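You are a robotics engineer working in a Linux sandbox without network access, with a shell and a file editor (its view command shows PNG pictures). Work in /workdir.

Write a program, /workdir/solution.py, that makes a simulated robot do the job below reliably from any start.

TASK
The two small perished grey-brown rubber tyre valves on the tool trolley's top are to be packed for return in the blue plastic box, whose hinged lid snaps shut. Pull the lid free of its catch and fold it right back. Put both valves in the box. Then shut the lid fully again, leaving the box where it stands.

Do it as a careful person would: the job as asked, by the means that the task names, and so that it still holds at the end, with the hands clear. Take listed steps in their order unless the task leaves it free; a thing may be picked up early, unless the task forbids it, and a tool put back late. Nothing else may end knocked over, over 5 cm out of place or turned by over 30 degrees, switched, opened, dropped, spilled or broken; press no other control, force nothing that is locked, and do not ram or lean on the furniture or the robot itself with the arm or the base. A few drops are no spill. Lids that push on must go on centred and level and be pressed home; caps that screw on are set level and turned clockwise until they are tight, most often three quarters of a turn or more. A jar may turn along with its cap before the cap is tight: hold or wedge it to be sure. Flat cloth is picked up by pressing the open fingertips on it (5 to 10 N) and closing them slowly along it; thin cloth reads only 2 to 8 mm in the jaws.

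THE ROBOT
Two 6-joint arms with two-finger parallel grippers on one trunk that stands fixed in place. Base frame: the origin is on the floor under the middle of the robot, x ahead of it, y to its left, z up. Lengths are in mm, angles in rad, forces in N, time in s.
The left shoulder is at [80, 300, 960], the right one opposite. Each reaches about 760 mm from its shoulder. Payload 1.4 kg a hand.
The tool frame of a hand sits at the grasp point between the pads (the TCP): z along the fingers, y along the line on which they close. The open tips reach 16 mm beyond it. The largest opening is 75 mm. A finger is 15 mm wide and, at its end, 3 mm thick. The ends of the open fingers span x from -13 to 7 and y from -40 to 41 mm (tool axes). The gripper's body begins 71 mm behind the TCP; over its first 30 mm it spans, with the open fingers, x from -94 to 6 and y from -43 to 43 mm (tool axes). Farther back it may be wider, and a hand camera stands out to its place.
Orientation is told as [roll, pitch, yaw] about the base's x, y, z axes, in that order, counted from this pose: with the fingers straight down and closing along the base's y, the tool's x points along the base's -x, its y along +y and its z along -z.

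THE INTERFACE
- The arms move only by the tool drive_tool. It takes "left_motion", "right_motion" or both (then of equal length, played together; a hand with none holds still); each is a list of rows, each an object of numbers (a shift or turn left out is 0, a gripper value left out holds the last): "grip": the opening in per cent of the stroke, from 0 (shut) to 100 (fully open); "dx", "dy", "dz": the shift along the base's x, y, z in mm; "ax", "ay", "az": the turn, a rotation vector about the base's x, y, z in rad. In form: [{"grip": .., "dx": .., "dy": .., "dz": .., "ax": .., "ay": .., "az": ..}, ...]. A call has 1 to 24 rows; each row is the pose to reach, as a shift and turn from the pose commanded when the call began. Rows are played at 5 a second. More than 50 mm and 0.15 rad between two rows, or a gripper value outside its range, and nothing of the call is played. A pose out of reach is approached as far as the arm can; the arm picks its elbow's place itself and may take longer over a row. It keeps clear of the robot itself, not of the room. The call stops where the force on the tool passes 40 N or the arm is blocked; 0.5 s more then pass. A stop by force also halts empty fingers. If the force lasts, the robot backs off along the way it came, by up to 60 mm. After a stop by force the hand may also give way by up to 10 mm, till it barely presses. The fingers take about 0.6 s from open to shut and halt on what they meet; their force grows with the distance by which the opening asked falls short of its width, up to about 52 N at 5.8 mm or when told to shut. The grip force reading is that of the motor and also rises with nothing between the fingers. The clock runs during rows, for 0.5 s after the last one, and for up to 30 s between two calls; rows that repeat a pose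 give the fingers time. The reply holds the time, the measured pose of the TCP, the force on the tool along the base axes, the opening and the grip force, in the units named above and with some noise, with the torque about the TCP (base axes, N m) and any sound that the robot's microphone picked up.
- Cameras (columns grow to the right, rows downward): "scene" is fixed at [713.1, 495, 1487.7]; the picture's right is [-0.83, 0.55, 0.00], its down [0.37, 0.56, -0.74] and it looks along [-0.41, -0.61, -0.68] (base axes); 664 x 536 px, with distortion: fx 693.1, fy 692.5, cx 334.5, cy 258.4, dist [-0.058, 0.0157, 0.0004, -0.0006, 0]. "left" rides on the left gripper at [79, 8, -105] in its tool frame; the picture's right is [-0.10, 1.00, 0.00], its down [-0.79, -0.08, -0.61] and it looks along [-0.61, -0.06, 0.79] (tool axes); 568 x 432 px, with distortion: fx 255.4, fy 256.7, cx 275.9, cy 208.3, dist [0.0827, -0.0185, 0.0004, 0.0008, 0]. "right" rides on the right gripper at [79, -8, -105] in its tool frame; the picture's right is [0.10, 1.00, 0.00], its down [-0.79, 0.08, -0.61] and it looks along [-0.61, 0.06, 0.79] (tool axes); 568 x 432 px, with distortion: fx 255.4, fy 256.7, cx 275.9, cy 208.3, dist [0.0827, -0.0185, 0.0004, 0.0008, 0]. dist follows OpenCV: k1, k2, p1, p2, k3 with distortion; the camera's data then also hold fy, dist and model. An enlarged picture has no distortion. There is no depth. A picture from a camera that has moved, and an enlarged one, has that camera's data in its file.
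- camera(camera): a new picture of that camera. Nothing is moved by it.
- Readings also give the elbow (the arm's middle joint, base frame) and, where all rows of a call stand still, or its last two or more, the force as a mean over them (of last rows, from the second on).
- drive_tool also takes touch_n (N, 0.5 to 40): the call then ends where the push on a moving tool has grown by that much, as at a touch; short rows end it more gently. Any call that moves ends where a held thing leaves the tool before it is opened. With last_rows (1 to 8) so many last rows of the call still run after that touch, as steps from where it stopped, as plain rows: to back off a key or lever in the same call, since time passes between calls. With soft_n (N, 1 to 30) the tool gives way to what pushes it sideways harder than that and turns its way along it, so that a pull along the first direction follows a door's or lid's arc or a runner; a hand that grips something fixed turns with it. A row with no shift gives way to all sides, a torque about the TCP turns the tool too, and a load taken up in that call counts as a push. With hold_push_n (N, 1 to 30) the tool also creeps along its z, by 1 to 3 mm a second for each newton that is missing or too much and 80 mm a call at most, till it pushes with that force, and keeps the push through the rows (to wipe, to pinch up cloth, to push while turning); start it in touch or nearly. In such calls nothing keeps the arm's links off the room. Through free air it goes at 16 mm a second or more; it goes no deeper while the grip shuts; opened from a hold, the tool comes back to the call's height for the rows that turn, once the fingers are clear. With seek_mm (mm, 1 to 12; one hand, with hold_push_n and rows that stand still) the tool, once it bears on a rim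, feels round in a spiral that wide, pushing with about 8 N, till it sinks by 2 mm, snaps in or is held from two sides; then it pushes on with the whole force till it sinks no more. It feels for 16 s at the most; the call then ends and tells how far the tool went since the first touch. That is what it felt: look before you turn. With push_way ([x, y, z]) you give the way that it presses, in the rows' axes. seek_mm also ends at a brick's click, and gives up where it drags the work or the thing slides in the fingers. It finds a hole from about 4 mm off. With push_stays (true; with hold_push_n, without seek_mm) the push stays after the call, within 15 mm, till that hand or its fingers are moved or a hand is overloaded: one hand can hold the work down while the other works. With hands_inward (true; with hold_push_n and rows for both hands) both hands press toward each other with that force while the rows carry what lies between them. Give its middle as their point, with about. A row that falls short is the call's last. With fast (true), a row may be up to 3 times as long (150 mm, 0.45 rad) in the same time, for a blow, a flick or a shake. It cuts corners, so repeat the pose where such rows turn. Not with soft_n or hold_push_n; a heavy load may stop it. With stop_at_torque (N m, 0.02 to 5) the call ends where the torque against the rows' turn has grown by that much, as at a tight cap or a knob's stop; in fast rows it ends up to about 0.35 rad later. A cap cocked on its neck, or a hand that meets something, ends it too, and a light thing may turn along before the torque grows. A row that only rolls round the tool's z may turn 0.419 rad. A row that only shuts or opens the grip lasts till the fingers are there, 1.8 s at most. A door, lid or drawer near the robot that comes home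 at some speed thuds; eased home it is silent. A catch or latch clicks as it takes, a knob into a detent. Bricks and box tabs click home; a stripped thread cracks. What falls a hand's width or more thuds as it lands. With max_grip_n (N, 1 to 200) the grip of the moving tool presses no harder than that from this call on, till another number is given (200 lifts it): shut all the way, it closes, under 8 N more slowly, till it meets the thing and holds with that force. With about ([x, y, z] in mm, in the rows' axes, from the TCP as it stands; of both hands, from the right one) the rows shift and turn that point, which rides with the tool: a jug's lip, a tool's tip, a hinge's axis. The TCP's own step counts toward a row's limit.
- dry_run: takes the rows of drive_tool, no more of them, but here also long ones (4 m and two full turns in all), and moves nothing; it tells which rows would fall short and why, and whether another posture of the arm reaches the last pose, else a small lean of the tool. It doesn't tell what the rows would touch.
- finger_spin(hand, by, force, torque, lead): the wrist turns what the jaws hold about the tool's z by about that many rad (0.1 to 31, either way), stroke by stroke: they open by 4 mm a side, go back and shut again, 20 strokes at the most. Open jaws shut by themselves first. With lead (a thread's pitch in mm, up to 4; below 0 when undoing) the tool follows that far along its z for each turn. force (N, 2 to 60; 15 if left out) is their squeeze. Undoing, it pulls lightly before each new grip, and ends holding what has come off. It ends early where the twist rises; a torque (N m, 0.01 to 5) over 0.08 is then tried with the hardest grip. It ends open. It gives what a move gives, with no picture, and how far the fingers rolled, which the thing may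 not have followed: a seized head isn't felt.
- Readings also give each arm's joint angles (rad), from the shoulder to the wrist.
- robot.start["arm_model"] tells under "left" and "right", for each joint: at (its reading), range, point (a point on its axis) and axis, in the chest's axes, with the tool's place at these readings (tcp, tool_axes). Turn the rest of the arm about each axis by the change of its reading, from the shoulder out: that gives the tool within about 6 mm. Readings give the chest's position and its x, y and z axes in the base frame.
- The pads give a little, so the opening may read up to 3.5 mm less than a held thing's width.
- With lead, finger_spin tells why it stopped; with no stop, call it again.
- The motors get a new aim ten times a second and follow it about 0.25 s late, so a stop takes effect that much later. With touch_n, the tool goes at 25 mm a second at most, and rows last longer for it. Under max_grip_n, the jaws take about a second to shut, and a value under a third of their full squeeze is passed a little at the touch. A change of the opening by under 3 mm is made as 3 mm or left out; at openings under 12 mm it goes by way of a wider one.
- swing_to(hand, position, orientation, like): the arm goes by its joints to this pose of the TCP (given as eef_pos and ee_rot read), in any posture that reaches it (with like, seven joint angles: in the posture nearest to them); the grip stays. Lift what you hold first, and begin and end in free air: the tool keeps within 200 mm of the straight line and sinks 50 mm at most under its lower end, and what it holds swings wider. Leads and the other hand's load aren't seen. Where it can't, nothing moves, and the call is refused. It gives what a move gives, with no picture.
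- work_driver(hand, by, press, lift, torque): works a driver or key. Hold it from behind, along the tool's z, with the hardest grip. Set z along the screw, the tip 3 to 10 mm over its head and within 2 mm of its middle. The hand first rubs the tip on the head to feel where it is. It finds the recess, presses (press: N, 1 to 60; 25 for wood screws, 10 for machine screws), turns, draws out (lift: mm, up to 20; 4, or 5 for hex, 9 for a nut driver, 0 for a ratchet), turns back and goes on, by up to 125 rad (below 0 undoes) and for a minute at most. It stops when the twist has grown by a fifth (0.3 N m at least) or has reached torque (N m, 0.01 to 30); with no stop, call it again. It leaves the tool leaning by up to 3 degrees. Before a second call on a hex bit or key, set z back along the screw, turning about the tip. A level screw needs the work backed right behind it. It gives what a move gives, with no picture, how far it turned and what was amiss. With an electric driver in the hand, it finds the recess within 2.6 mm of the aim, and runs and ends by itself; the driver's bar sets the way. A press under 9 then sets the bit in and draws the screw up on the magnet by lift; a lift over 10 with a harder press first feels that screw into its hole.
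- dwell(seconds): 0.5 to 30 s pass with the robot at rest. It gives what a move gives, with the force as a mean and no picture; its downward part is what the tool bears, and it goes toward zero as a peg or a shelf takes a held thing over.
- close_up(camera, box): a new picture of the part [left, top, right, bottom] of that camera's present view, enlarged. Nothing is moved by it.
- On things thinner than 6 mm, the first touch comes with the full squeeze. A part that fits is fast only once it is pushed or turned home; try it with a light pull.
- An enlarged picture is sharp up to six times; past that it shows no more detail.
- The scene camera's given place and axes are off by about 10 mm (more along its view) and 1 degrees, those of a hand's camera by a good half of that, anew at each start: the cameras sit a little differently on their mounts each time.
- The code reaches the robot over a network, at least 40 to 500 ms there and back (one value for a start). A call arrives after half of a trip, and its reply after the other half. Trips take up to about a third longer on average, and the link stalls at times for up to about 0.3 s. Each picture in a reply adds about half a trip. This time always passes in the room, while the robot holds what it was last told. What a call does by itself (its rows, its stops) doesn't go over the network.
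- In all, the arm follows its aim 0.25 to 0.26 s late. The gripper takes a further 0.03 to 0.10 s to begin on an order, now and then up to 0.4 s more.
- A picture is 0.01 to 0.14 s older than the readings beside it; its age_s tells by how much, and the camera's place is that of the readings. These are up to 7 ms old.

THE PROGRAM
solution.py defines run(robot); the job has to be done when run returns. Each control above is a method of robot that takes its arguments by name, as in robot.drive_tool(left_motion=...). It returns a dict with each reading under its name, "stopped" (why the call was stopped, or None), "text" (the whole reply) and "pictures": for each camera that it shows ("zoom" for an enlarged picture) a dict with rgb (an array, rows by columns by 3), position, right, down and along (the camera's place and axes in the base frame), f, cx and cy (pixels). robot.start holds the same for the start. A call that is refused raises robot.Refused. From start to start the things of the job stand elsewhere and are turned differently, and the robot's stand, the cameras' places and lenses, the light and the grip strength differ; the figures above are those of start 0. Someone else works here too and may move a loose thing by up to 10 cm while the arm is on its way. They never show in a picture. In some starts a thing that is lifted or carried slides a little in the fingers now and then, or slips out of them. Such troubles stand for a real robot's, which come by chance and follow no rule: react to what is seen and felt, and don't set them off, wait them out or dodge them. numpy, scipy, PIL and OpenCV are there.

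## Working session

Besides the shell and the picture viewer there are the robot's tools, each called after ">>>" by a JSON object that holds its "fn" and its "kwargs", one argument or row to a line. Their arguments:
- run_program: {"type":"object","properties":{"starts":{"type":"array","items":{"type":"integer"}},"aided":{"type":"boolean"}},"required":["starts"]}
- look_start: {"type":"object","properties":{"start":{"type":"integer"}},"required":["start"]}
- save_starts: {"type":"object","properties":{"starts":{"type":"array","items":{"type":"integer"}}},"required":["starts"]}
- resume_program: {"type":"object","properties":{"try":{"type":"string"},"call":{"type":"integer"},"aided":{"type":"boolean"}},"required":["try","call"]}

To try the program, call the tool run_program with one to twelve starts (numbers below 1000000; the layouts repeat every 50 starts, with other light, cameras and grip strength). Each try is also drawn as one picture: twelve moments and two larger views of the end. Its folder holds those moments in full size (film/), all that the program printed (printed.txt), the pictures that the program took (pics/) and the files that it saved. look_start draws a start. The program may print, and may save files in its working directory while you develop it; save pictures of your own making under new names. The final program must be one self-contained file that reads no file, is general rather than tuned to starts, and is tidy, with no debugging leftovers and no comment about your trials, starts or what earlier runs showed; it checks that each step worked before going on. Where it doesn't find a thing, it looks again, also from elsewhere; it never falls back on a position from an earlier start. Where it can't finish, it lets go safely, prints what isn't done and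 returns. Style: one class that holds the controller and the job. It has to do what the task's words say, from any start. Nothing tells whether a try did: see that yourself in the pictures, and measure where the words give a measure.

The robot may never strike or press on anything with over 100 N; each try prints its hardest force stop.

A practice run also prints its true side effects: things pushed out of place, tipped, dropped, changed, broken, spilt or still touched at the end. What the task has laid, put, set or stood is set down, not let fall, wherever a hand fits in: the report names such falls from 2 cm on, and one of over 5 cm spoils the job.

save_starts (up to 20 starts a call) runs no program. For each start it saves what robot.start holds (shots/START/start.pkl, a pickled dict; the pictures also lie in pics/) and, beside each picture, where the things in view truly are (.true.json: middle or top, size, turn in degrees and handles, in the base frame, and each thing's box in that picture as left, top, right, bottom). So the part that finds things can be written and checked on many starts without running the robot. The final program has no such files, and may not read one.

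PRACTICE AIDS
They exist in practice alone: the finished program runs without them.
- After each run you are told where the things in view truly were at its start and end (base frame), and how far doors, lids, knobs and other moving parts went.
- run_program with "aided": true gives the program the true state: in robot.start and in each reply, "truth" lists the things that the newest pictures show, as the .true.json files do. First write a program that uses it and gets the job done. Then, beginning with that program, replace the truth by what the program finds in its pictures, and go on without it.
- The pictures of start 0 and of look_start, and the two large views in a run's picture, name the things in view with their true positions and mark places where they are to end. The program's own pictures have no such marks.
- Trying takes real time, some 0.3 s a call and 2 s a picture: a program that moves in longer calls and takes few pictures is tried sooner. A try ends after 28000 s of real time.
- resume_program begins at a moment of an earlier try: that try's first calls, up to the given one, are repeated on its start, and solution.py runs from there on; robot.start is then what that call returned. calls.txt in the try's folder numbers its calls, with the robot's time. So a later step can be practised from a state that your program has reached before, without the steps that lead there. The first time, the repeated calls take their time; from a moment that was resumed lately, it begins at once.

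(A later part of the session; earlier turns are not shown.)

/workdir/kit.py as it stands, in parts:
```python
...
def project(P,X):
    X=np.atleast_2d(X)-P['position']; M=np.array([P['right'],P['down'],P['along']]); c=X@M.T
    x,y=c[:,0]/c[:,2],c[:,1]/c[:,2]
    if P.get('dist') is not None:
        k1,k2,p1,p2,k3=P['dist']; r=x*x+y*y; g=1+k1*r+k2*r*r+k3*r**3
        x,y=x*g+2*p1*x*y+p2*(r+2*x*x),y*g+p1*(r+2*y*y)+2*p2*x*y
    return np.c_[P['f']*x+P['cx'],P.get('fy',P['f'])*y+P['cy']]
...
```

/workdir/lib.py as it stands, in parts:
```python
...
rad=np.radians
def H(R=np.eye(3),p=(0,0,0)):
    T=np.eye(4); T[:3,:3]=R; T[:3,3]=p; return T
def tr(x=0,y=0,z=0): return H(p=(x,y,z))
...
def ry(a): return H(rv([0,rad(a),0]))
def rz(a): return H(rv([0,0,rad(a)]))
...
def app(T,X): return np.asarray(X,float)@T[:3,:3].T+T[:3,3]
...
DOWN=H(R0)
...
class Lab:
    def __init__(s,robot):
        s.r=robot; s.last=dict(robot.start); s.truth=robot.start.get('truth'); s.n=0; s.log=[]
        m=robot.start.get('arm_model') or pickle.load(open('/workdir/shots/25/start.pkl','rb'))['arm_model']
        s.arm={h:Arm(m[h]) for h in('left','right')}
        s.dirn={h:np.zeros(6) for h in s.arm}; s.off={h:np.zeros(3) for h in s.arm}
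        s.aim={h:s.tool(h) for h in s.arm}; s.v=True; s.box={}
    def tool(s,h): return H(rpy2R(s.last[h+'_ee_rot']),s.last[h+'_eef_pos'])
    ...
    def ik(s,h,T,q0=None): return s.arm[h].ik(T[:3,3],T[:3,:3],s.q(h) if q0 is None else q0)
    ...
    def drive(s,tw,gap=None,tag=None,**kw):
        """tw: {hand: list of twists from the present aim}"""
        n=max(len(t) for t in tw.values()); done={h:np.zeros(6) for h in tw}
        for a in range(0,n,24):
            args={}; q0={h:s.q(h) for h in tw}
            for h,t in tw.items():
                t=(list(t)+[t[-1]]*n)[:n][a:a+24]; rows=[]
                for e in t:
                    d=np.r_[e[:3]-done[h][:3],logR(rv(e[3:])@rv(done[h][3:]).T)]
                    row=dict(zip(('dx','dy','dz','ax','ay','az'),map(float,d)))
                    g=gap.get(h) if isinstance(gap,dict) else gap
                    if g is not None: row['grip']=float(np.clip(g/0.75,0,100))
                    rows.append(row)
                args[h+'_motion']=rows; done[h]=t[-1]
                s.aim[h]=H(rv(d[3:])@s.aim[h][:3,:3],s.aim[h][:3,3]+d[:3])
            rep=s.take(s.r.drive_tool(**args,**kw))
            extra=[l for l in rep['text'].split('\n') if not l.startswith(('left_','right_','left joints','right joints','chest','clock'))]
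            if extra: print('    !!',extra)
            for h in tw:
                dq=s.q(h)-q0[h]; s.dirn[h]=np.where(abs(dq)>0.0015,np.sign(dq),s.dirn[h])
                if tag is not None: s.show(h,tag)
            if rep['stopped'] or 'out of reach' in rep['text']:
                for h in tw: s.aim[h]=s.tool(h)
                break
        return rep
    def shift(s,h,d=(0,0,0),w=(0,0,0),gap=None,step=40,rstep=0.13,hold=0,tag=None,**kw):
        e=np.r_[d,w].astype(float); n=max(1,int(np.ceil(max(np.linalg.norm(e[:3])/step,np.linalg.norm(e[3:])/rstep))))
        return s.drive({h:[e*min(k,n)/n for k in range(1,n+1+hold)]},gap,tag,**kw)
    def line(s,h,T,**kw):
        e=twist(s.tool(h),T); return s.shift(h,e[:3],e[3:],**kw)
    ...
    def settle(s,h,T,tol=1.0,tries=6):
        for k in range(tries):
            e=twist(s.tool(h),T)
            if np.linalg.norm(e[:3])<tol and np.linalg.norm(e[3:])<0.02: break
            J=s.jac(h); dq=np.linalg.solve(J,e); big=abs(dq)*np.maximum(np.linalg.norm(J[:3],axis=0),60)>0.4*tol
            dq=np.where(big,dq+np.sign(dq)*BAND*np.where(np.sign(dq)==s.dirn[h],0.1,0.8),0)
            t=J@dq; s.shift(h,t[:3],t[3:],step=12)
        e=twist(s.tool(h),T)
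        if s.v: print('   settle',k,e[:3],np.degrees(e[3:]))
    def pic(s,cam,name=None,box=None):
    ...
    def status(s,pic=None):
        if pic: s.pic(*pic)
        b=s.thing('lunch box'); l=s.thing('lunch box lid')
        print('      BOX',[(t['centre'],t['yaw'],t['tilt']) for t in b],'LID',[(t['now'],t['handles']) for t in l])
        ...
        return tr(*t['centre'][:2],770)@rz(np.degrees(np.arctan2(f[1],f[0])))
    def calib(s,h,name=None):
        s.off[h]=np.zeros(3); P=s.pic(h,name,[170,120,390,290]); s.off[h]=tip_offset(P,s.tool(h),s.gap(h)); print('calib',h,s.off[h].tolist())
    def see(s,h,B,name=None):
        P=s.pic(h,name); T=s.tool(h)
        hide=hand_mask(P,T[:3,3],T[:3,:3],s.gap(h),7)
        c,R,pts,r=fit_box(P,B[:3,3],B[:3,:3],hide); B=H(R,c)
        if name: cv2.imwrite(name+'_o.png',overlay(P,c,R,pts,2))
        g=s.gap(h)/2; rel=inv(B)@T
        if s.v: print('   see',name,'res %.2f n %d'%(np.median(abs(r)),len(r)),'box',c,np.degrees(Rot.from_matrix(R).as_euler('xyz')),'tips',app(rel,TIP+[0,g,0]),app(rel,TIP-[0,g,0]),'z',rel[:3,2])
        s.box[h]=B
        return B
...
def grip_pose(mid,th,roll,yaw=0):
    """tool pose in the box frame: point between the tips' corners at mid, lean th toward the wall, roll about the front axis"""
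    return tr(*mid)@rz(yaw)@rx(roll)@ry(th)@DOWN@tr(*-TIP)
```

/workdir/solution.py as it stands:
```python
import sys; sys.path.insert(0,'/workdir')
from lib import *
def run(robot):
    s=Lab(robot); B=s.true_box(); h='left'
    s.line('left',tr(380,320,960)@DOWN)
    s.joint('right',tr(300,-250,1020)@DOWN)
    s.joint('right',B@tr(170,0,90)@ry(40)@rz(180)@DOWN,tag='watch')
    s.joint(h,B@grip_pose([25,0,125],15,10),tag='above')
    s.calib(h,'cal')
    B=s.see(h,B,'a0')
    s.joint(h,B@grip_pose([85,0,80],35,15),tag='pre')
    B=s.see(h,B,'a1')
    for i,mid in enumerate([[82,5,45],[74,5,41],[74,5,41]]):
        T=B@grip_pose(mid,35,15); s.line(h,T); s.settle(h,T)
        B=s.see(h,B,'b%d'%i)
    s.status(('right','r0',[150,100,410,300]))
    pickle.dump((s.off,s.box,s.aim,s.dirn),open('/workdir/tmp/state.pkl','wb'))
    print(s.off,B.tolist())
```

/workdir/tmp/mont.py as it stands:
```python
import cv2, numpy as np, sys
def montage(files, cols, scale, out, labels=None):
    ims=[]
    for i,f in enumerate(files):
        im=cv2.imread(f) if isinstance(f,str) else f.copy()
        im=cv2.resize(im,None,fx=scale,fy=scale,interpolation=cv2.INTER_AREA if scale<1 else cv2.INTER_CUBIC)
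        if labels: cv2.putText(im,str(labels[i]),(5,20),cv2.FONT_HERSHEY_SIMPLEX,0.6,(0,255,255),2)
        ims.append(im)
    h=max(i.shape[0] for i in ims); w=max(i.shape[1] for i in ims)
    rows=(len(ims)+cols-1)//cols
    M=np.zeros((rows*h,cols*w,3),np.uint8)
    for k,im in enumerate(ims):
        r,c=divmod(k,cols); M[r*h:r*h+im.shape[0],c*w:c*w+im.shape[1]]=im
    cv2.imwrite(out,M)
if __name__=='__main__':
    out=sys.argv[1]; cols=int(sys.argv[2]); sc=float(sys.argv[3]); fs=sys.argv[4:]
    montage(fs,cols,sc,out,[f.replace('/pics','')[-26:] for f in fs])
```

```bash
cd /workdir && cut -c1-230 runs/010_start25/printed.txt | head -14; ls runs/010_start25/film; python3 tmp/mont.py tmp/m0.png 2 1 runs/010_start25/r0.png runs/010_start25/film/$(ls runs/010_start25/film | tail -1)
```

```text
[3] watch t=6.1 r pos [407.0, 8.0, 872.3] err [ 3.2 -2.3  7.1] rot [ 0.2 -0.4 -0.6] F [-3.9, -3.0, 1.4] T [0.02, -0.03, -0.09] gap 74.9 gf 0.1 stop None
    !! ['left hand out of reach, approached as far as the arm can: row 15 (row 15: the arm would meet the other arm; short by 7.0 mm and 0.052 rad)']
[4] above t=9.9 l pos [444.0, 141.9, 917.4] err [-2.9  7.3  2.5] rot [-1.   0.2  3.3] F [-4.6, 4.4, -1.0] T [-0.1, 0.05, 0.0] gap 74.9 gf 0.1 stop None
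tip res [-0.01 -0.11  0.01  0.11] [447.43 154.5   77.9  185.5 ]
calib left [2.7018419331169214, 2.1541744476939937, 4.07034014777999]
   see a0 res 0.21 n 451 box [463.58 167.47 772.59] [   1.55    0.48 -109.19] tips [ 16.92  32.33 136.84] [ 20.86 -41.67 125.95] z [-0.23  0.13 -0.96]
    !! ['left hand out of reach, approached as far as the arm can: row 1 (row 1: the arm would meet the other arm; short by 30.0 mm and 0.122 rad)']
[7] pre t=12.2 l pos [444.0, 141.9, 917.5] err [17.7 68.3 56.8] rot [-18.5  12.9  -2. ] F [-2.9, 2.7, -0.2] T [-0.06, 0.03, 0.03] gap 74.9 gf 0.0 stop None
   see a1 res 0.22 n 453 box [463.59 167.48 772.58] [   1.51    0.49 -109.18] tips [ 16.91  32.24 136.97] [ 20.84 -41.76 126.03] z [-0.23  0.13 -0.96]
    !! ['left hand out of reach, approached as far as the arm can: row 1 (row 1: the arm would meet the other arm; short by 28.0 mm and 0.105 rad)']
    !! ['left hand out of reach, approached as far as the arm can: row 1 (row 1: the arm would meet the other arm; short by 11.0 mm and 0.035 rad)']
    !! ['left hand out of reach, approached as far as the arm can: row 1 (row 1: the arm would meet the other arm; short by 11.0 mm and 0.035 rad)']
    !! ['left hand out of reach, approached as far as the arm can: row 1 (row 1: the arm would meet the other arm; short by 11.0 mm and 0.035 rad)']
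    !! ['left hand out of reach, approached as far as the arm can: row 1 (row 1: the arm would meet the other arm; short by 11.0 mm and 0.035 rad)']
00_0s.png
01_6s.png
02_6s.png
03_12s.png
04_18s.png
05_18s.png
06_24s.png
07_24s.png
08_30s.png
09_35s.png
10_35s.png
11_38s.png
```

View /workdir/runs/010_start25/film.png

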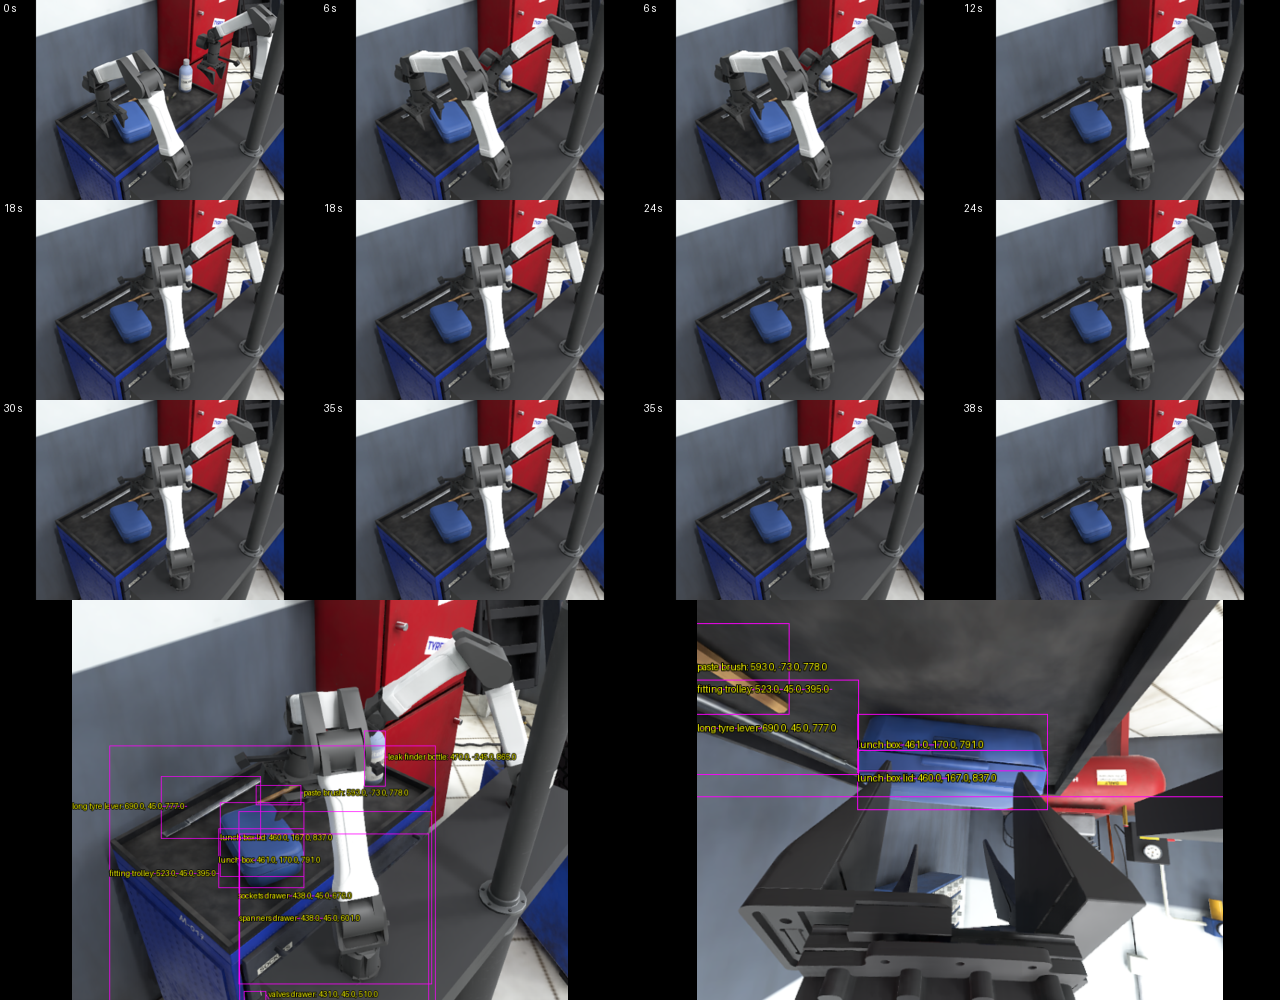

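```bash
cd /workdir && sed -i 's/B@tr(170,0,90)@ry(40)@rz(180)@DOWN/B@tr(290,-30,70)@ry(40)@rz(180)@DOWN/; s/\[150,100,410,300\]/[200,90,360,210]/' solution.py && python3 - <<'E'
import sys; sys.path.insert(0,'/workdir')
from lib import *
d=pickle.load(open('shots/25/start.pkl','rb')); A={h:Arm(d['arm_model'][h]) for h in('left','right')}
B=tr(461,170,770)@rz(-110)
T=B@tr(290,-30,70)@ry(40)@rz(180)@DOWN; print(T, A['right'].ik(T[:3,3],T[:3,:3]))
E
```

```text
[[ -0.26  -0.94   0.22 333.62]
 [ -0.72   0.34   0.6  -92.25]
 [ -0.64   0.    -0.77 840.  ]
 [  0.     0.     0.     1.  ]] (array([ 0.51,  0.13,  2.39,  0.06,  1.14, -0.58]), np.float64(0.013419306386099795))
```

>>> {"fn": "run_program", "kwargs": {
  "starts": [25],
  "aided": true
}}

```text
start 25: the program ran to its end; ended at 38 s after 33 calls; force stops 0; side effects: none; picture: runs/011_start25/film.png
truly, at the start (base frame, mm): lunch box lid middle [460.0, 167.0, 837.0], turned to -0.0 degrees (shut 0.0, open 105.0); perished snap-in valve middle [473.0, -100.0, 779.0], turned -133.0 degrees; perished snap-in valve middle [473.0, -149.0, 779.0], turned -172.0 degrees; leak finder bottle middle [470.0, -245.0, 865.0], turned -110.0 degrees; lunch box middle [461.0, 170.0, 791.0], turned -20.0 degrees; sockets drawer middle [438.0, 45.0, 676.0], slid to 0.0 (shut 0.0, open 349.0); fire hose nozzle middle [620.0, -465.0, 975.0], turned -90.0 degrees; paste brush middle [593.0, -73.0, 778.0], turned -98.0 degrees; spanners drawer middle [438.0, 45.0, 601.0], slid to 0.0 (shut 0.0, open 349.0); long tyre lever middle [690.0, 45.0, 777.0], turned -88.0 degrees
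truly, at the end (base frame, mm): lunch box lid middle [460.0, 167.0, 837.0], turned to -0.0 degrees (shut 0.0, open 105.0); perished snap-in valve middle [473.0, -100.0, 779.0], turned -133.0 degrees; perished snap-in valve middle [473.0, -149.0, 779.0], turned -172.0 degrees; lunch box middle [461.0, 170.0, 791.0], turned -20.0 degrees; sockets drawer middle [438.0, 45.0, 676.0], slid to 0.0 (shut 0.0, open 349.0); leak finder bottle middle [470.0, -245.0, 865.0], turned -110.0 degrees; paste brush middle [593.0, -73.0, 778.0], turned -98.0 degrees; spanners drawer middle [438.0, 45.0, 601.0], slid to 0.0 (shut 0.0, open 349.0); long tyre lever middle [690.0, 45.0, 777.0], turned -88.0 degrees; valves drawer middle [431.0, 45.0, 510.0], slid to 0.0 (shut 0.0, open 349.0); fitting trolley middle [523.0, 45.0, 395.0], turned -90.0 degrees
truly, parts that move: lunch box lid turns from 0 (shut) to 105 (open) degrees: -0 at the start, -0 to -0 on the way, -0 at the end; sockets drawer slides from 0 (shut) to 349 (open) mm: 0 at the start, 0 to 0 on the way, 0 at the end; spanners drawer slides from 0 (shut) to 349 (open) mm: 0 at the start, 0 to 0 on the way, 0 at the end; valves drawer slides from 0 (shut) to 349 (open) mm: 0 at the start, 0 to 0 on the way, 0 at the end
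y 11.0 mm and 0.017 rad)']
    !! ['left hand out of reach, approached as far as the arm can: row 1 (row 1: the arm would meet the other arm; short by 9.0 mm and 0.017 rad)']
    !! ['left hand out of reach, approached as far as the arm can: row 1 (row 1: the arm would meet the other arm; short by 9.0 mm and 0.017 rad)']
    !! ['left hand out of reach, approached as far as the arm can: row 1 (row 1: the arm would meet the other arm; short by 10.0 mm and 0.017 rad)']
    !! ['left hand out of reach, approached as far as the arm can: row 1 (row 1: the arm would meet the other arm; short by 11.0 mm and 0.017 rad)']
   settle 5 [ -1.31  -3.79 -48.11] [ 3.26 -3.47  0.05]
   see b1 res 0.10 n 303 box [461.21 166.4  774.16] [   1.83   -0.32 -109.53] tips [70.22 42.64 96.23] [ 71.66 -30.39  79.67] z [-0.51  0.18 -0.84]
    !! ['left hand out of reach, approached as far as the arm can: row 1 (row 1: the arm would meet the other arm; short by 25.0 mm and 0.035 rad)']
    !! ['left hand out of reach, approached as far as the arm can: row 1 (row 1: the arm would meet the other arm; short by 10.0 mm and 0.017 rad)']
    !! ['left hand out of reach, approached as far as the arm can: row 1 (row 1: the arm would meet the other arm; short by 10.0 mm and 0.017 rad)']
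    !! ['left hand out of reach, approached as far as the arm can: row 1 (row 1: the arm would meet the other arm; short by 10.0 mm and 0.017 rad)']
    !! ['left hand out of reach, approached as far as the arm can: row 1 (row 1: the arm would meet the other arm; short by 11.0 mm and 0.017 rad)']
    !! ['left hand out of reach, approached as far as the arm can: row 1 (row 1: the arm would meet the other arm; short by 11.0 mm and 0.017 rad)']
    !! ['left hand out of reach, approached as far as the arm can: row 1 (row 1: the arm would meet the other arm; short by 9.0 mm and 0.017 rad)']
   settle 5 [ -1.32  -3.79 -48.11] [ 3.27 -3.47  0.05]
   see b2 res 0.11 n 303 box [461.22 166.4  774.18] [   1.76   -0.32 -109.53] tips [70.23 42.53 96.25] [ 71.68 -30.48  79.6 ] z [-0.51  0.18 -0.84]
      BOX [([461.0, 170.0, 791.0], -20.0, 0)] LID [(-0.0, [[437.0, 102.0, 820.0]])]
{'left': array([2.98, 2.02, 3.8 ]), 'right': array([0., 0., 0.])} [[-0.3342633812957049, 0.9420891313608198, -0.027130434876322062, 461.22459150992506], [-0.9424631272555922, -0.33394825361099484, 0.015550487895118693, 166.40452147879736], [0.005589784286694732, 0.030767393161962975, 0.9995109413256293, 774.1835013410935], [0.0, 0.0, 0.0, 1.0]]
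```

```bash
cd /workdir && sed -i 's/B@tr(290,-30,70)@ry(40)@rz(180)@DOWN/B@tr(390,-20,70)@ry(40)@rz(180)@DOWN/; s/\[200,90,360,210\]/[215,105,335,195]/' solution.py && python3 - <<'E'
import sys; sys.path.insert(0,'/workdir')
from lib import *
d=pickle.load(open('shots/25/start.pkl','rb')); A={h:Arm(d['arm_model'][h]) for h in('left','right')}
B=tr(461,170,770)@rz(-110)
T=B@tr(390,-20,70)@ry(40)@rz(180)@DOWN; print(T, A['right'].ik(T[:3,3],T[:3,:3]))
E
sed -i "s/if extra: print('    !!',extra)/if extra: print('    !!',[e[-110:] for e in extra])/; s/            t=J@dq; s.shift(h,t\[:3\],t\[3:\],step=12)/            t=J@dq\n            if 'out of reach' in s.shift(h,t[:3],t[3:],step=12)['text']: break/" lib.py
```

```text
[[  -0.26   -0.94    0.22  308.82]
 [  -0.72    0.34    0.6  -189.64]
 [  -0.64    0.     -0.77  840.  ]
 [   0.      0.      0.      1.  ]] (array([ 0.18, -0.06,  2.56,  0.24,  0.98, -0.91]), np.float64(0.01722789847286149))
```

>>> {"fn": "run_program", "kwargs": {
  "starts": [25],
  "aided": true
}}

```text
start 25: the program ran to its end; ended at 32 s after 27 calls; force stops 0; side effects: none; picture: runs/012_start25/film.png
truly, at the start (base frame, mm): lunch box lid middle [460.0, 167.0, 837.0], turned to -0.0 degrees (shut 0.0, open 105.0); perished snap-in valve middle [473.0, -100.0, 779.0], turned -133.0 degrees; perished snap-in valve middle [473.0, -149.0, 779.0], turned -172.0 degrees; leak finder bottle middle [470.0, -245.0, 865.0], turned -110.0 degrees; lunch box middle [461.0, 170.0, 791.0], turned -20.0 degrees; sockets drawer middle [438.0, 45.0, 676.0], slid to 0.0 (shut 0.0, open 349.0); fire hose nozzle middle [620.0, -465.0, 975.0], turned -90.0 degrees; paste brush middle [593.0, -73.0, 778.0], turned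 -98.0 degrees; spanners drawer middle [438.0, 45.0, 601.0], slid to 0.0 (shut 0.0, open 349.0); long tyre lever middle [690.0, 45.0, 777.0], turned -88.0 degrees
truly, at the end (base frame, mm): lunch box lid middle [460.0, 167.0, 837.0], turned to -0.0 degrees (shut 0.0, open 105.0); perished snap-in valve middle [473.0, -100.0, 779.0], turned -133.0 degrees; perished snap-in valve middle [473.0, -149.0, 779.0], turned -172.0 degrees; lunch box middle [461.0, 170.0, 791.0], turned -20.0 degrees; sockets drawer middle [438.0, 45.0, 676.0], slid to 0.0 (shut 0.0, open 349.0); leak finder bottle middle [470.0, -245.0, 865.0], turned -110.0 degrees; spanners drawer middle [438.0, 45.0, 601.0], slid to 0.0 (shut 0.0, open 349.0); paste brush middle [593.0, -73.0, 778.0], turned -98.0 degrees; long tyre lever middle [690.0, 45.0, 777.0], turned -88.0 degrees; valves drawer middle [431.0, 45.0, 510.0], slid to 0.0 (shut 0.0, open 349.0); fitting trolley middle [523.0, 45.0, 395.0], turned -90.0 degrees; fire hose nozzle middle [620.0, -465.0, 975.0], turned -90.0 degrees; air tools drawer middle [421.0, 45.0, 381.0], slid to 0.0 (shut 0.0, open 349.0)
truly, parts that move: lunch box lid turns from 0 (shut) to 105 (open) degrees: -0 at the start, -0 to -0 on the way, -0 at the end; sockets drawer slides from 0 (shut) to 349 (open) mm: 0 at the start, 0 to 0 on the way, 0 at the end; spanners drawer slides from 0 (shut) to 349 (open) mm: 0 at the start, 0 to 0 on the way, 0 at the end; valves drawer slides from 0 (shut) to 349 (open) mm: 0 at the start, 0 to 0 on the way, 0 at the end; air tools drawer slides from 0 (shut) to 349 (open) mm: 0 at the start, 0 to 0 on the way, 0 at the end
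[3] watch t=6.0 r pos [311.7, -191.8, 845.3] err [ 0.9 -1.8  0.1] rot [-0.5  0.7 -0.5] F [4.1, -0.1, -1.3] T [-0.07, 0.05, -0.07] gap 74.9 gf 0.0 stop None
[4] above t=9.9 l pos [443.4, 135.4, 917.1] err [-3.8  0.8  2.3] rot [-0.4  0.3  0.5] F [-4.7, 4.2, -0.6] T [-0.06, 0.06, 0.01] gap 74.9 gf 0.1 stop None
tip res [-0.03 -0.34  0.03  0.35] [447.06 155.5   77.9  185.5 ]
calib left [2.7423777019091586, 1.9708280116600077, 4.131215526783554]
   see a0 res 0.23 n 405 box [463.62 167.64 772.74] [   2.24    0.37 -108.97] tips [ 25.62  35.96 135.81] [ 25.63 -38.32 126.17] z [-0.23  0.13 -0.96]
[7] pre t=12.7 l pos [427.9, 73.7, 860.6] err [-1.1 -0.2  2.8] rot [-0.7 -0.  -0.1] F [-1.5, 2.1, 1.0] T [-0.04, 0.06, 0.0] gap 74.9 gf 0.1 stop None
   see a1 res 0.13 n 323 box [460.75 165.63 773.96] [   2.21   -0.57 -109.74] tips [83.49 41.93 86.87] [ 83.36 -30.35  67.24] z [-0.59  0.21 -0.78]
   settle 1 [ 0.03  0.43 -0.22] [-0.45  0.11  0.35]
   see b0 res 0.20 n 287 box [459.86 167.4  774.17] [   1.72   -0.95 -109.41] tips [84.64 41.84 54.53] [ 83.47 -30.35  34.6 ] z [-0.58  0.23 -0.78]
   settle 5 [ 0.28 -0.15 -0.12] [-0.24 -0.14  0.18]
   see b1 res 0.21 n 279 box [462.26 165.14 771.49] [   3.35   -0.25 -109.79] tips [71.88 40.02 53.27] [ 72.32 -32.91  36.22] z [-0.57  0.18 -0.8 ]
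   settle 5 [-0.62  0.67  0.13] [-0.03  0.02 -0.09]
   see b2 res 0.14 n 299 box [458.7  166.62 776.17] [   1.11   -0.23 -109.56] tips [74.69 43.4  47.41] [ 74.51 -28.13  25.2 ] z [-0.57  0.24 -0.78]
      BOX [([461.0, 170.0, 791.0], -20.0, 0)] LID [(-0.0, [[437.0, 102.0, 820.0]])]
{'left': array([2.74, 1.97, 4.13]), 'right': array([0., 0., 0.])} [[-0.33475829590038253, 0.9421522448203712, -0.016912448249936308, 458.7003964807756], [-0.94229519961178, -0.3346235408288096, 0.010336474823918517, 166.61802048378502], [0.004079229641406392, 0.019396739497269822, 0.999803543893703, 776.1659358135273], [0.0, 0.0, 0.0, 1.0]]
```

```bash
cd /workdir && R=runs/012_start25; python3 tmp/mont.py tmp/m0.png 2 0.8 $R/b1_o.png $R/b2_o.png $R/a1_o.png $R/r0.png; tail -5 $R/calls.txt | cut -c1-200
```

```text
23 28.4 s drive_tool
24 29.4 s drive_tool
25 30.6 s drive_tool
26 31.0 s camera
27 31.6 s close_up
```

View /workdir/tmp/m0.png

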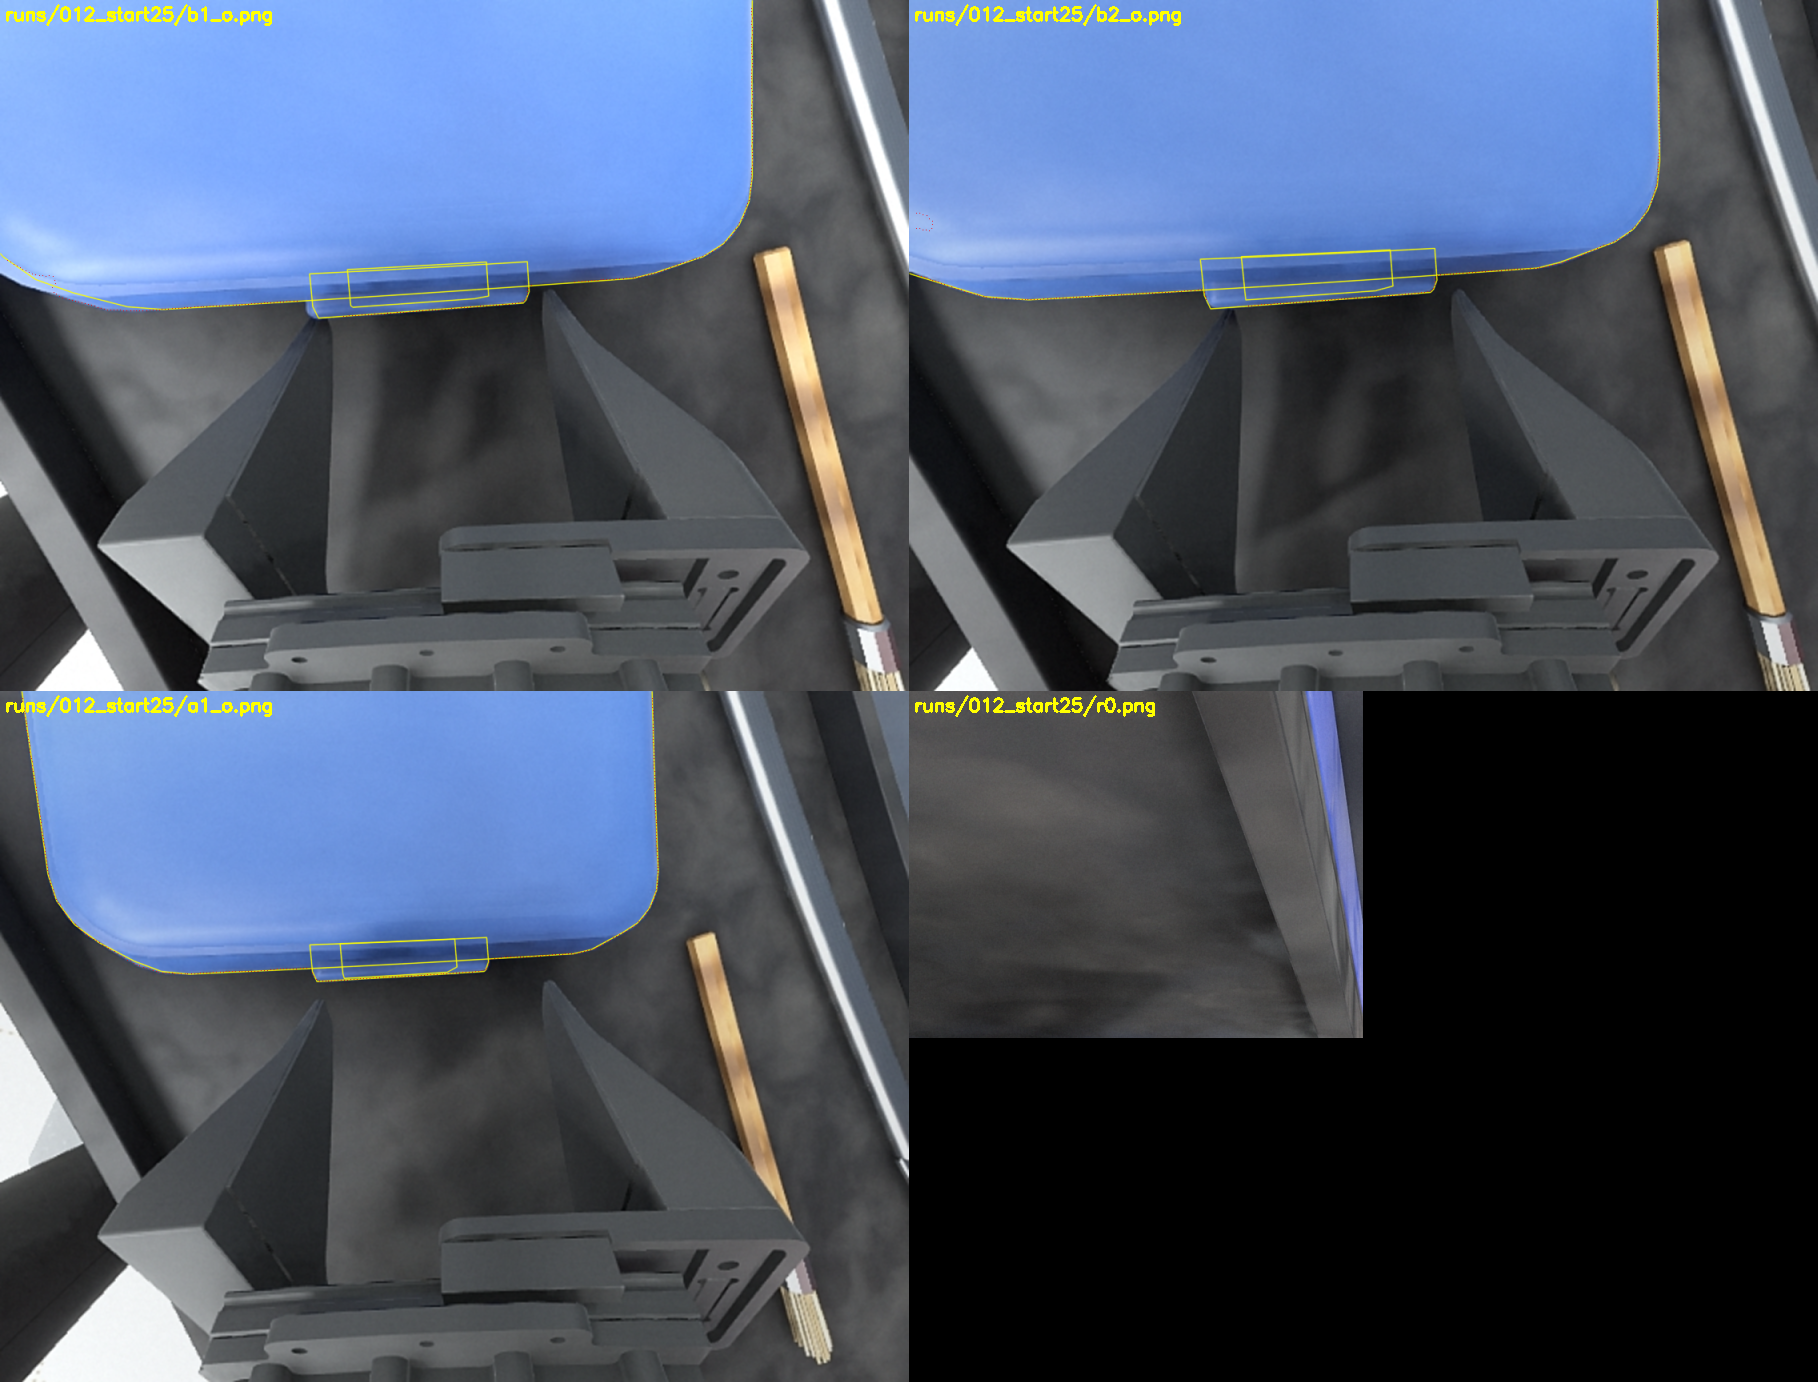

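```bash
cd /workdir && python3 - <<'E'
import re
s=open('lib.py').read()
s=s.replace("def see(s,h,B,name=None):","def see(s,h,B,name=None,flat=False):").replace("B[:3,:3],hide); B=H(R,c)","B[:3,:3],hide,*([(15,15,.02,.01,.01,3)] if flat else [])); B=H(R,c)")
s=s.replace("    def calib(s","""    def watch(s,cam,X,name,w=60):
        P=s.cams.get(cam)
        if P is None: P=s.cams[cam]=s.pic(cam)
        u=project(P,X)[0]; s.status((cam,name,[u[0]-w,u[1]-w*.76,u[0]+w,u[1]+w*.76]))
    def calib(s""").replace("s.v=True; s.box={}","s.v=True; s.box={}; s.cams={}")
open('lib.py','w').write(s)
E
cat > solution.py <<'E'
import sys; sys.path.insert(0,'/workdir')
from lib import *
def run(robot):
    s=Lab(robot); h='left'; s.off[h]=np.array([2.74,1.97,4.13])
    B=H(Rot.from_euler('xyz',rad([2.1,-.55,-109.6])).as_matrix(),[460.3,166.2,774]); tab=app(B,[72,0,45])
    T=B@grip_pose([74,5,41],35,15); s.settle(h,T); B=s.see(h,B,'b0',True)
    s.watch('right',tab,'r0',45)
    T=B@grip_pose([65,5,41],35,15); s.line(h,T); s.settle(h,T); s.see(h,B,'b1',True)
    s.watch('right',tab,'r1',45)
    s.shift(h,gap=0,hold=4,tag='shut'); s.see(h,B,'b2',True)
    s.watch('right',tab,'r2',45)
E
```

```text
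(no output)
```

>>> {"fn": "resume_program", "kwargs": {
  "try": "runs/012_start25",
  "call": 25,
  "aided": true
}}

```text
start 25: the program ran to its end; ended at 48 s after 18 calls; force stops 0; side effects: lunch box lid is still touched; picture: runs/013_start25/film.png
truly, at the start (base frame, mm): lunch box lid middle [460.0, 167.0, 837.0], turned to -0.0 degrees (shut 0.0, open 105.0); perished snap-in valve middle [473.0, -100.0, 779.0], turned -133.0 degrees; perished snap-in valve middle [473.0, -149.0, 779.0], turned -172.0 degrees; leak finder bottle middle [470.0, -245.0, 865.0], turned -110.0 degrees; lunch box middle [461.0, 170.0, 791.0], turned -20.0 degrees; sockets drawer middle [438.0, 45.0, 676.0], slid to 0.0 (shut 0.0, open 349.0); fire hose nozzle middle [620.0, -465.0, 975.0], turned -90.0 degrees; paste brush middle [593.0, -73.0, 778.0], turned -98.0 degrees; spanners drawer middle [438.0, 45.0, 601.0], slid to 0.0 (shut 0.0, open 349.0); long tyre lever middle [690.0, 45.0, 777.0], turned -88.0 degrees
truly, at the end (base frame, mm): lunch box lid middle [449.0, 186.0, 837.0], turned to -0.0 degrees (shut 0.0, open 105.0); perished snap-in valve middle [473.0, -100.0, 779.0], turned -133.0 degrees; perished snap-in valve middle [473.0, -149.0, 779.0], turned -172.0 degrees; lunch box middle [450.0, 189.0, 792.0], turned -28.0 degrees; sockets drawer middle [438.0, 45.0, 676.0], slid to 0.0 (shut 0.0, open 349.0); leak finder bottle middle [470.0, -245.0, 865.0], turned -110.0 degrees; spanners drawer middle [438.0, 45.0, 601.0], slid to 0.0 (shut 0.0, open 349.0); paste brush middle [593.0, -73.0, 778.0], turned -98.0 degrees; long tyre lever middle [690.0, 45.0, 777.0], turned -88.0 degrees; valves drawer middle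 [431.0, 45.0, 510.0], slid to 0.0 (shut 0.0, open 349.0); fitting trolley middle [523.0, 45.0, 395.0], turned -90.0 degrees; fire hose nozzle middle [620.0, -465.0, 975.0], turned -90.0 degrees; air tools drawer middle [421.0, 45.0, 381.0], slid to 0.0 (shut 0.0, open 349.0)
truly, parts that move: lunch box lid turns from 0 (shut) to 105 (open) degrees: -0 at the start, -0 to -0 on the way, -0 at the end; sockets drawer slides from 0 (shut) to 349 (open) mm: 0 at the start, 0 to 0 on the way, 0 at the end; spanners drawer slides from 0 (shut) to 349 (open) mm: 0 at the start, 0 to 0 on the way, 0 at the end; valves drawer slides from 0 (shut) to 349 (open) mm: 0 at the start, 0 to 0 on the way, 0 at the end; air tools drawer slides from 0 (shut) to 349 (open) mm: 0 at the start, 0 to 0 on the way, 0 at the end
   settle 5 [-0.49  0.62  0.9 ] [-0.12  0.07 -0.03]
   see b0 res 0.19 n 288 box [460.4  167.64 774.01] [   2.1    -0.55 -109.46] tips [75.88 42.01 49.79] [ 75.7  -30.33  30.38] z [-0.57  0.21 -0.79]
      BOX [([461.0, 170.0, 791.0], -20.0, 0)] LID [(-0.0, [[437.0, 102.0, 820.0]])]
   settle 3 [-0.29  0.58 -0.48] [-0.    0.05  0.05]
   see b1 res 0.19 n 274 box [462.03 170.8  774.01] [   2.1    -0.55 -109.13] tips [69.23 40.79 51.19] [ 68.74 -31.54  31.75] z [-0.57  0.22 -0.79]
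      BOX [([462.0, 173.0, 792.0], -19.0, 0)] LID [(-0.0, [[438.0, 105.0, 821.0]])]
[16] shut t=46.2 l pos [437.5, 91.6, 828.5] err [ 3.4 -4.  -0.6] rot [-0.4 -0.8 -0.4] F [3.0, -2.6, -2.0] T [0.01, -0.05, -0.07] gap 0.0 gf 39.9 stop None
   see b2 res 7.00 n 408 box [453.05 189.65 774.01] [   2.1    -0.55 -122.19] tips [76.56 40.22 43.62] [76.56 40.22 43.62] z [-0.62  0.09 -0.78]
      BOX [([450.0, 189.0, 792.0], -28.0, 0)] LID [(-0.0, [[417.0, 125.0, 821.0]])]
```

```bash
cd /workdir && R=runs/013_start25; python3 tmp/mont.py tmp/m0.png 3 1.0 $R/r0.png $R/r1.png $R/r2.png $R/b0.png $R/b1.png $R/b2.png; cat $R/calls.txt | tail -22 | tr '\n' ';'
```

```text
22 27.4 s drive_tool;23 28.4 s drive_tool;24 29.4 s drive_tool;25 30.6 s drive_tool;26 31.7 s drive_tool;27 32.7 s drive_tool;28 33.7 s drive_tool;29 34.8 s drive_tool;30 35.8 s drive_tool;31 36.9 s drive_tool;32 37.2 s camera;33 37.9 s camera;34 38.3 s close_up;35 39.5 s drive_tool;36 40.6 s drive_tool;37 41.6 s drive_tool;38 42.7 s drive_tool;39 43.0 s camera;40 43.6 s close_up;41 46.2 s drive_tool;42 46.5 s camera;43 47.4 s close_up;
```

View /workdir/tmp/m0.png

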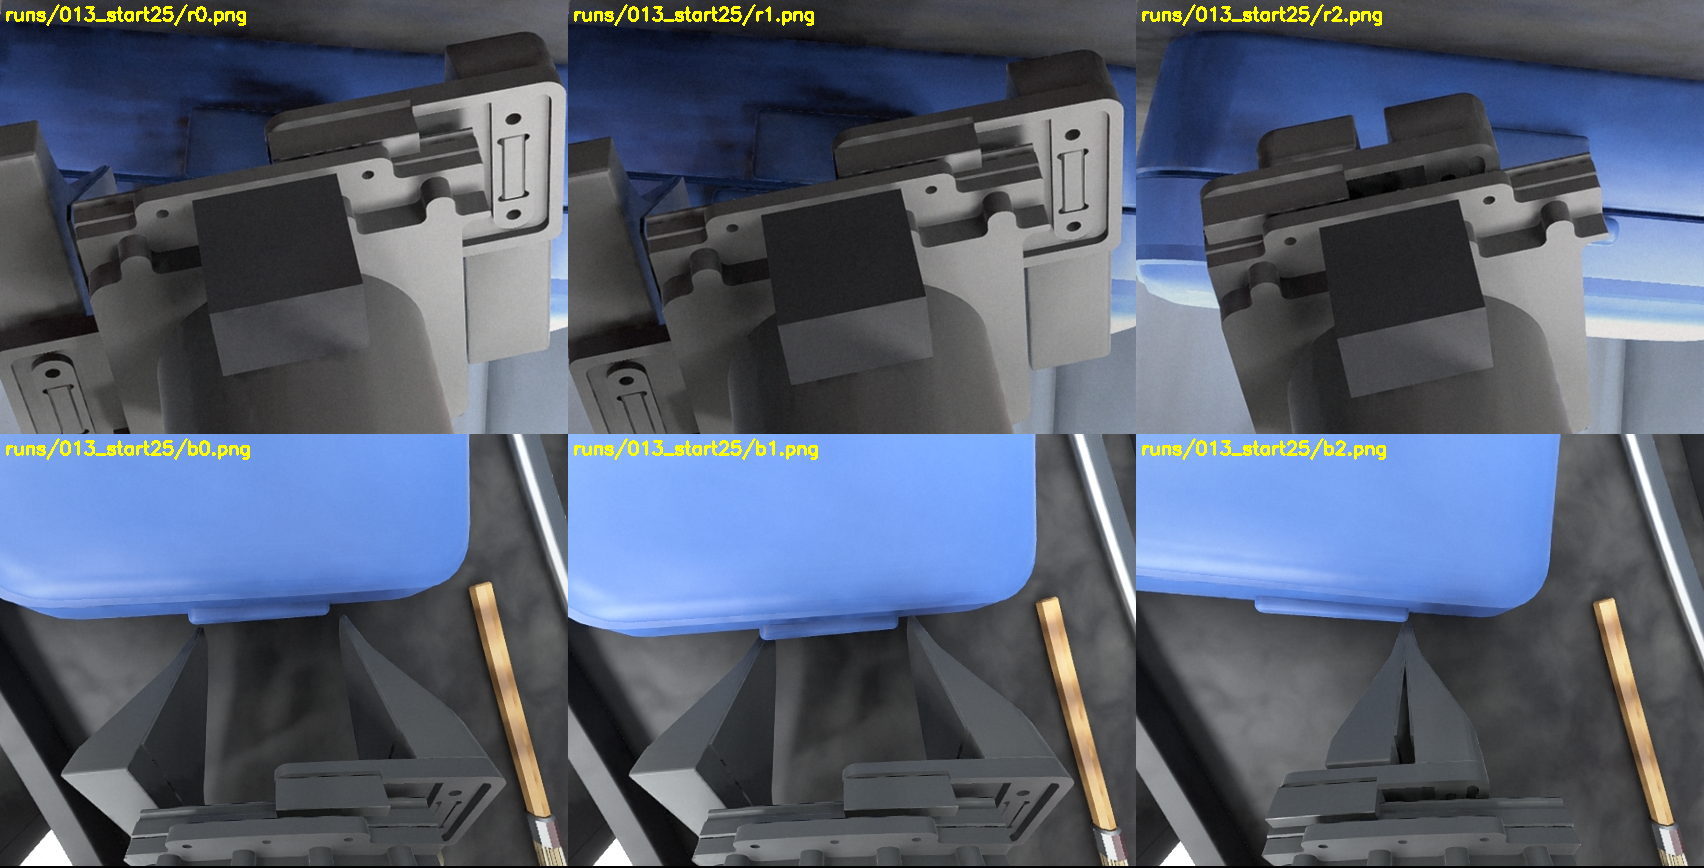

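```bash
cd /workdir && cat > solution.py <<'E'
import sys; sys.path.insert(0,'/workdir')
from lib import *
def run(robot):
    s=Lab(robot); h='left'; s.off[h]=np.array([2.74,1.97,4.13])
    B=H(Rot.from_euler('xyz',rad([2.1,-.55,-109.6])).as_matrix(),[460.3,167.2,774])
    def go(mid,th=35,ro=0,name=None,tol=1.5):
        nonlocal B
        T=B@grip_pose(mid,th,ro); s.line(h,T,step=8); s.settle(h,T,tol,3); B=s.see(h,B,name,True)
    go([80,0,32])
    go([62,0,32],name='wall'); s.status()
    go([80,0,32]); s.shift(h,gap=25,hold=3)
    go([64,0,32],name='plate'); s.status()
    go([80,0,32]); s.shift(h,gap=75,hold=3)
    go([62,0,32],name='wall2'); s.status()
    for g in(60,52,44,0):
        s.shift(h,gap=g,hold=2,tag='shut'); s.status((h,'g%d'%g,[170,120,390,290]))
E
```

```text
(no output)
```

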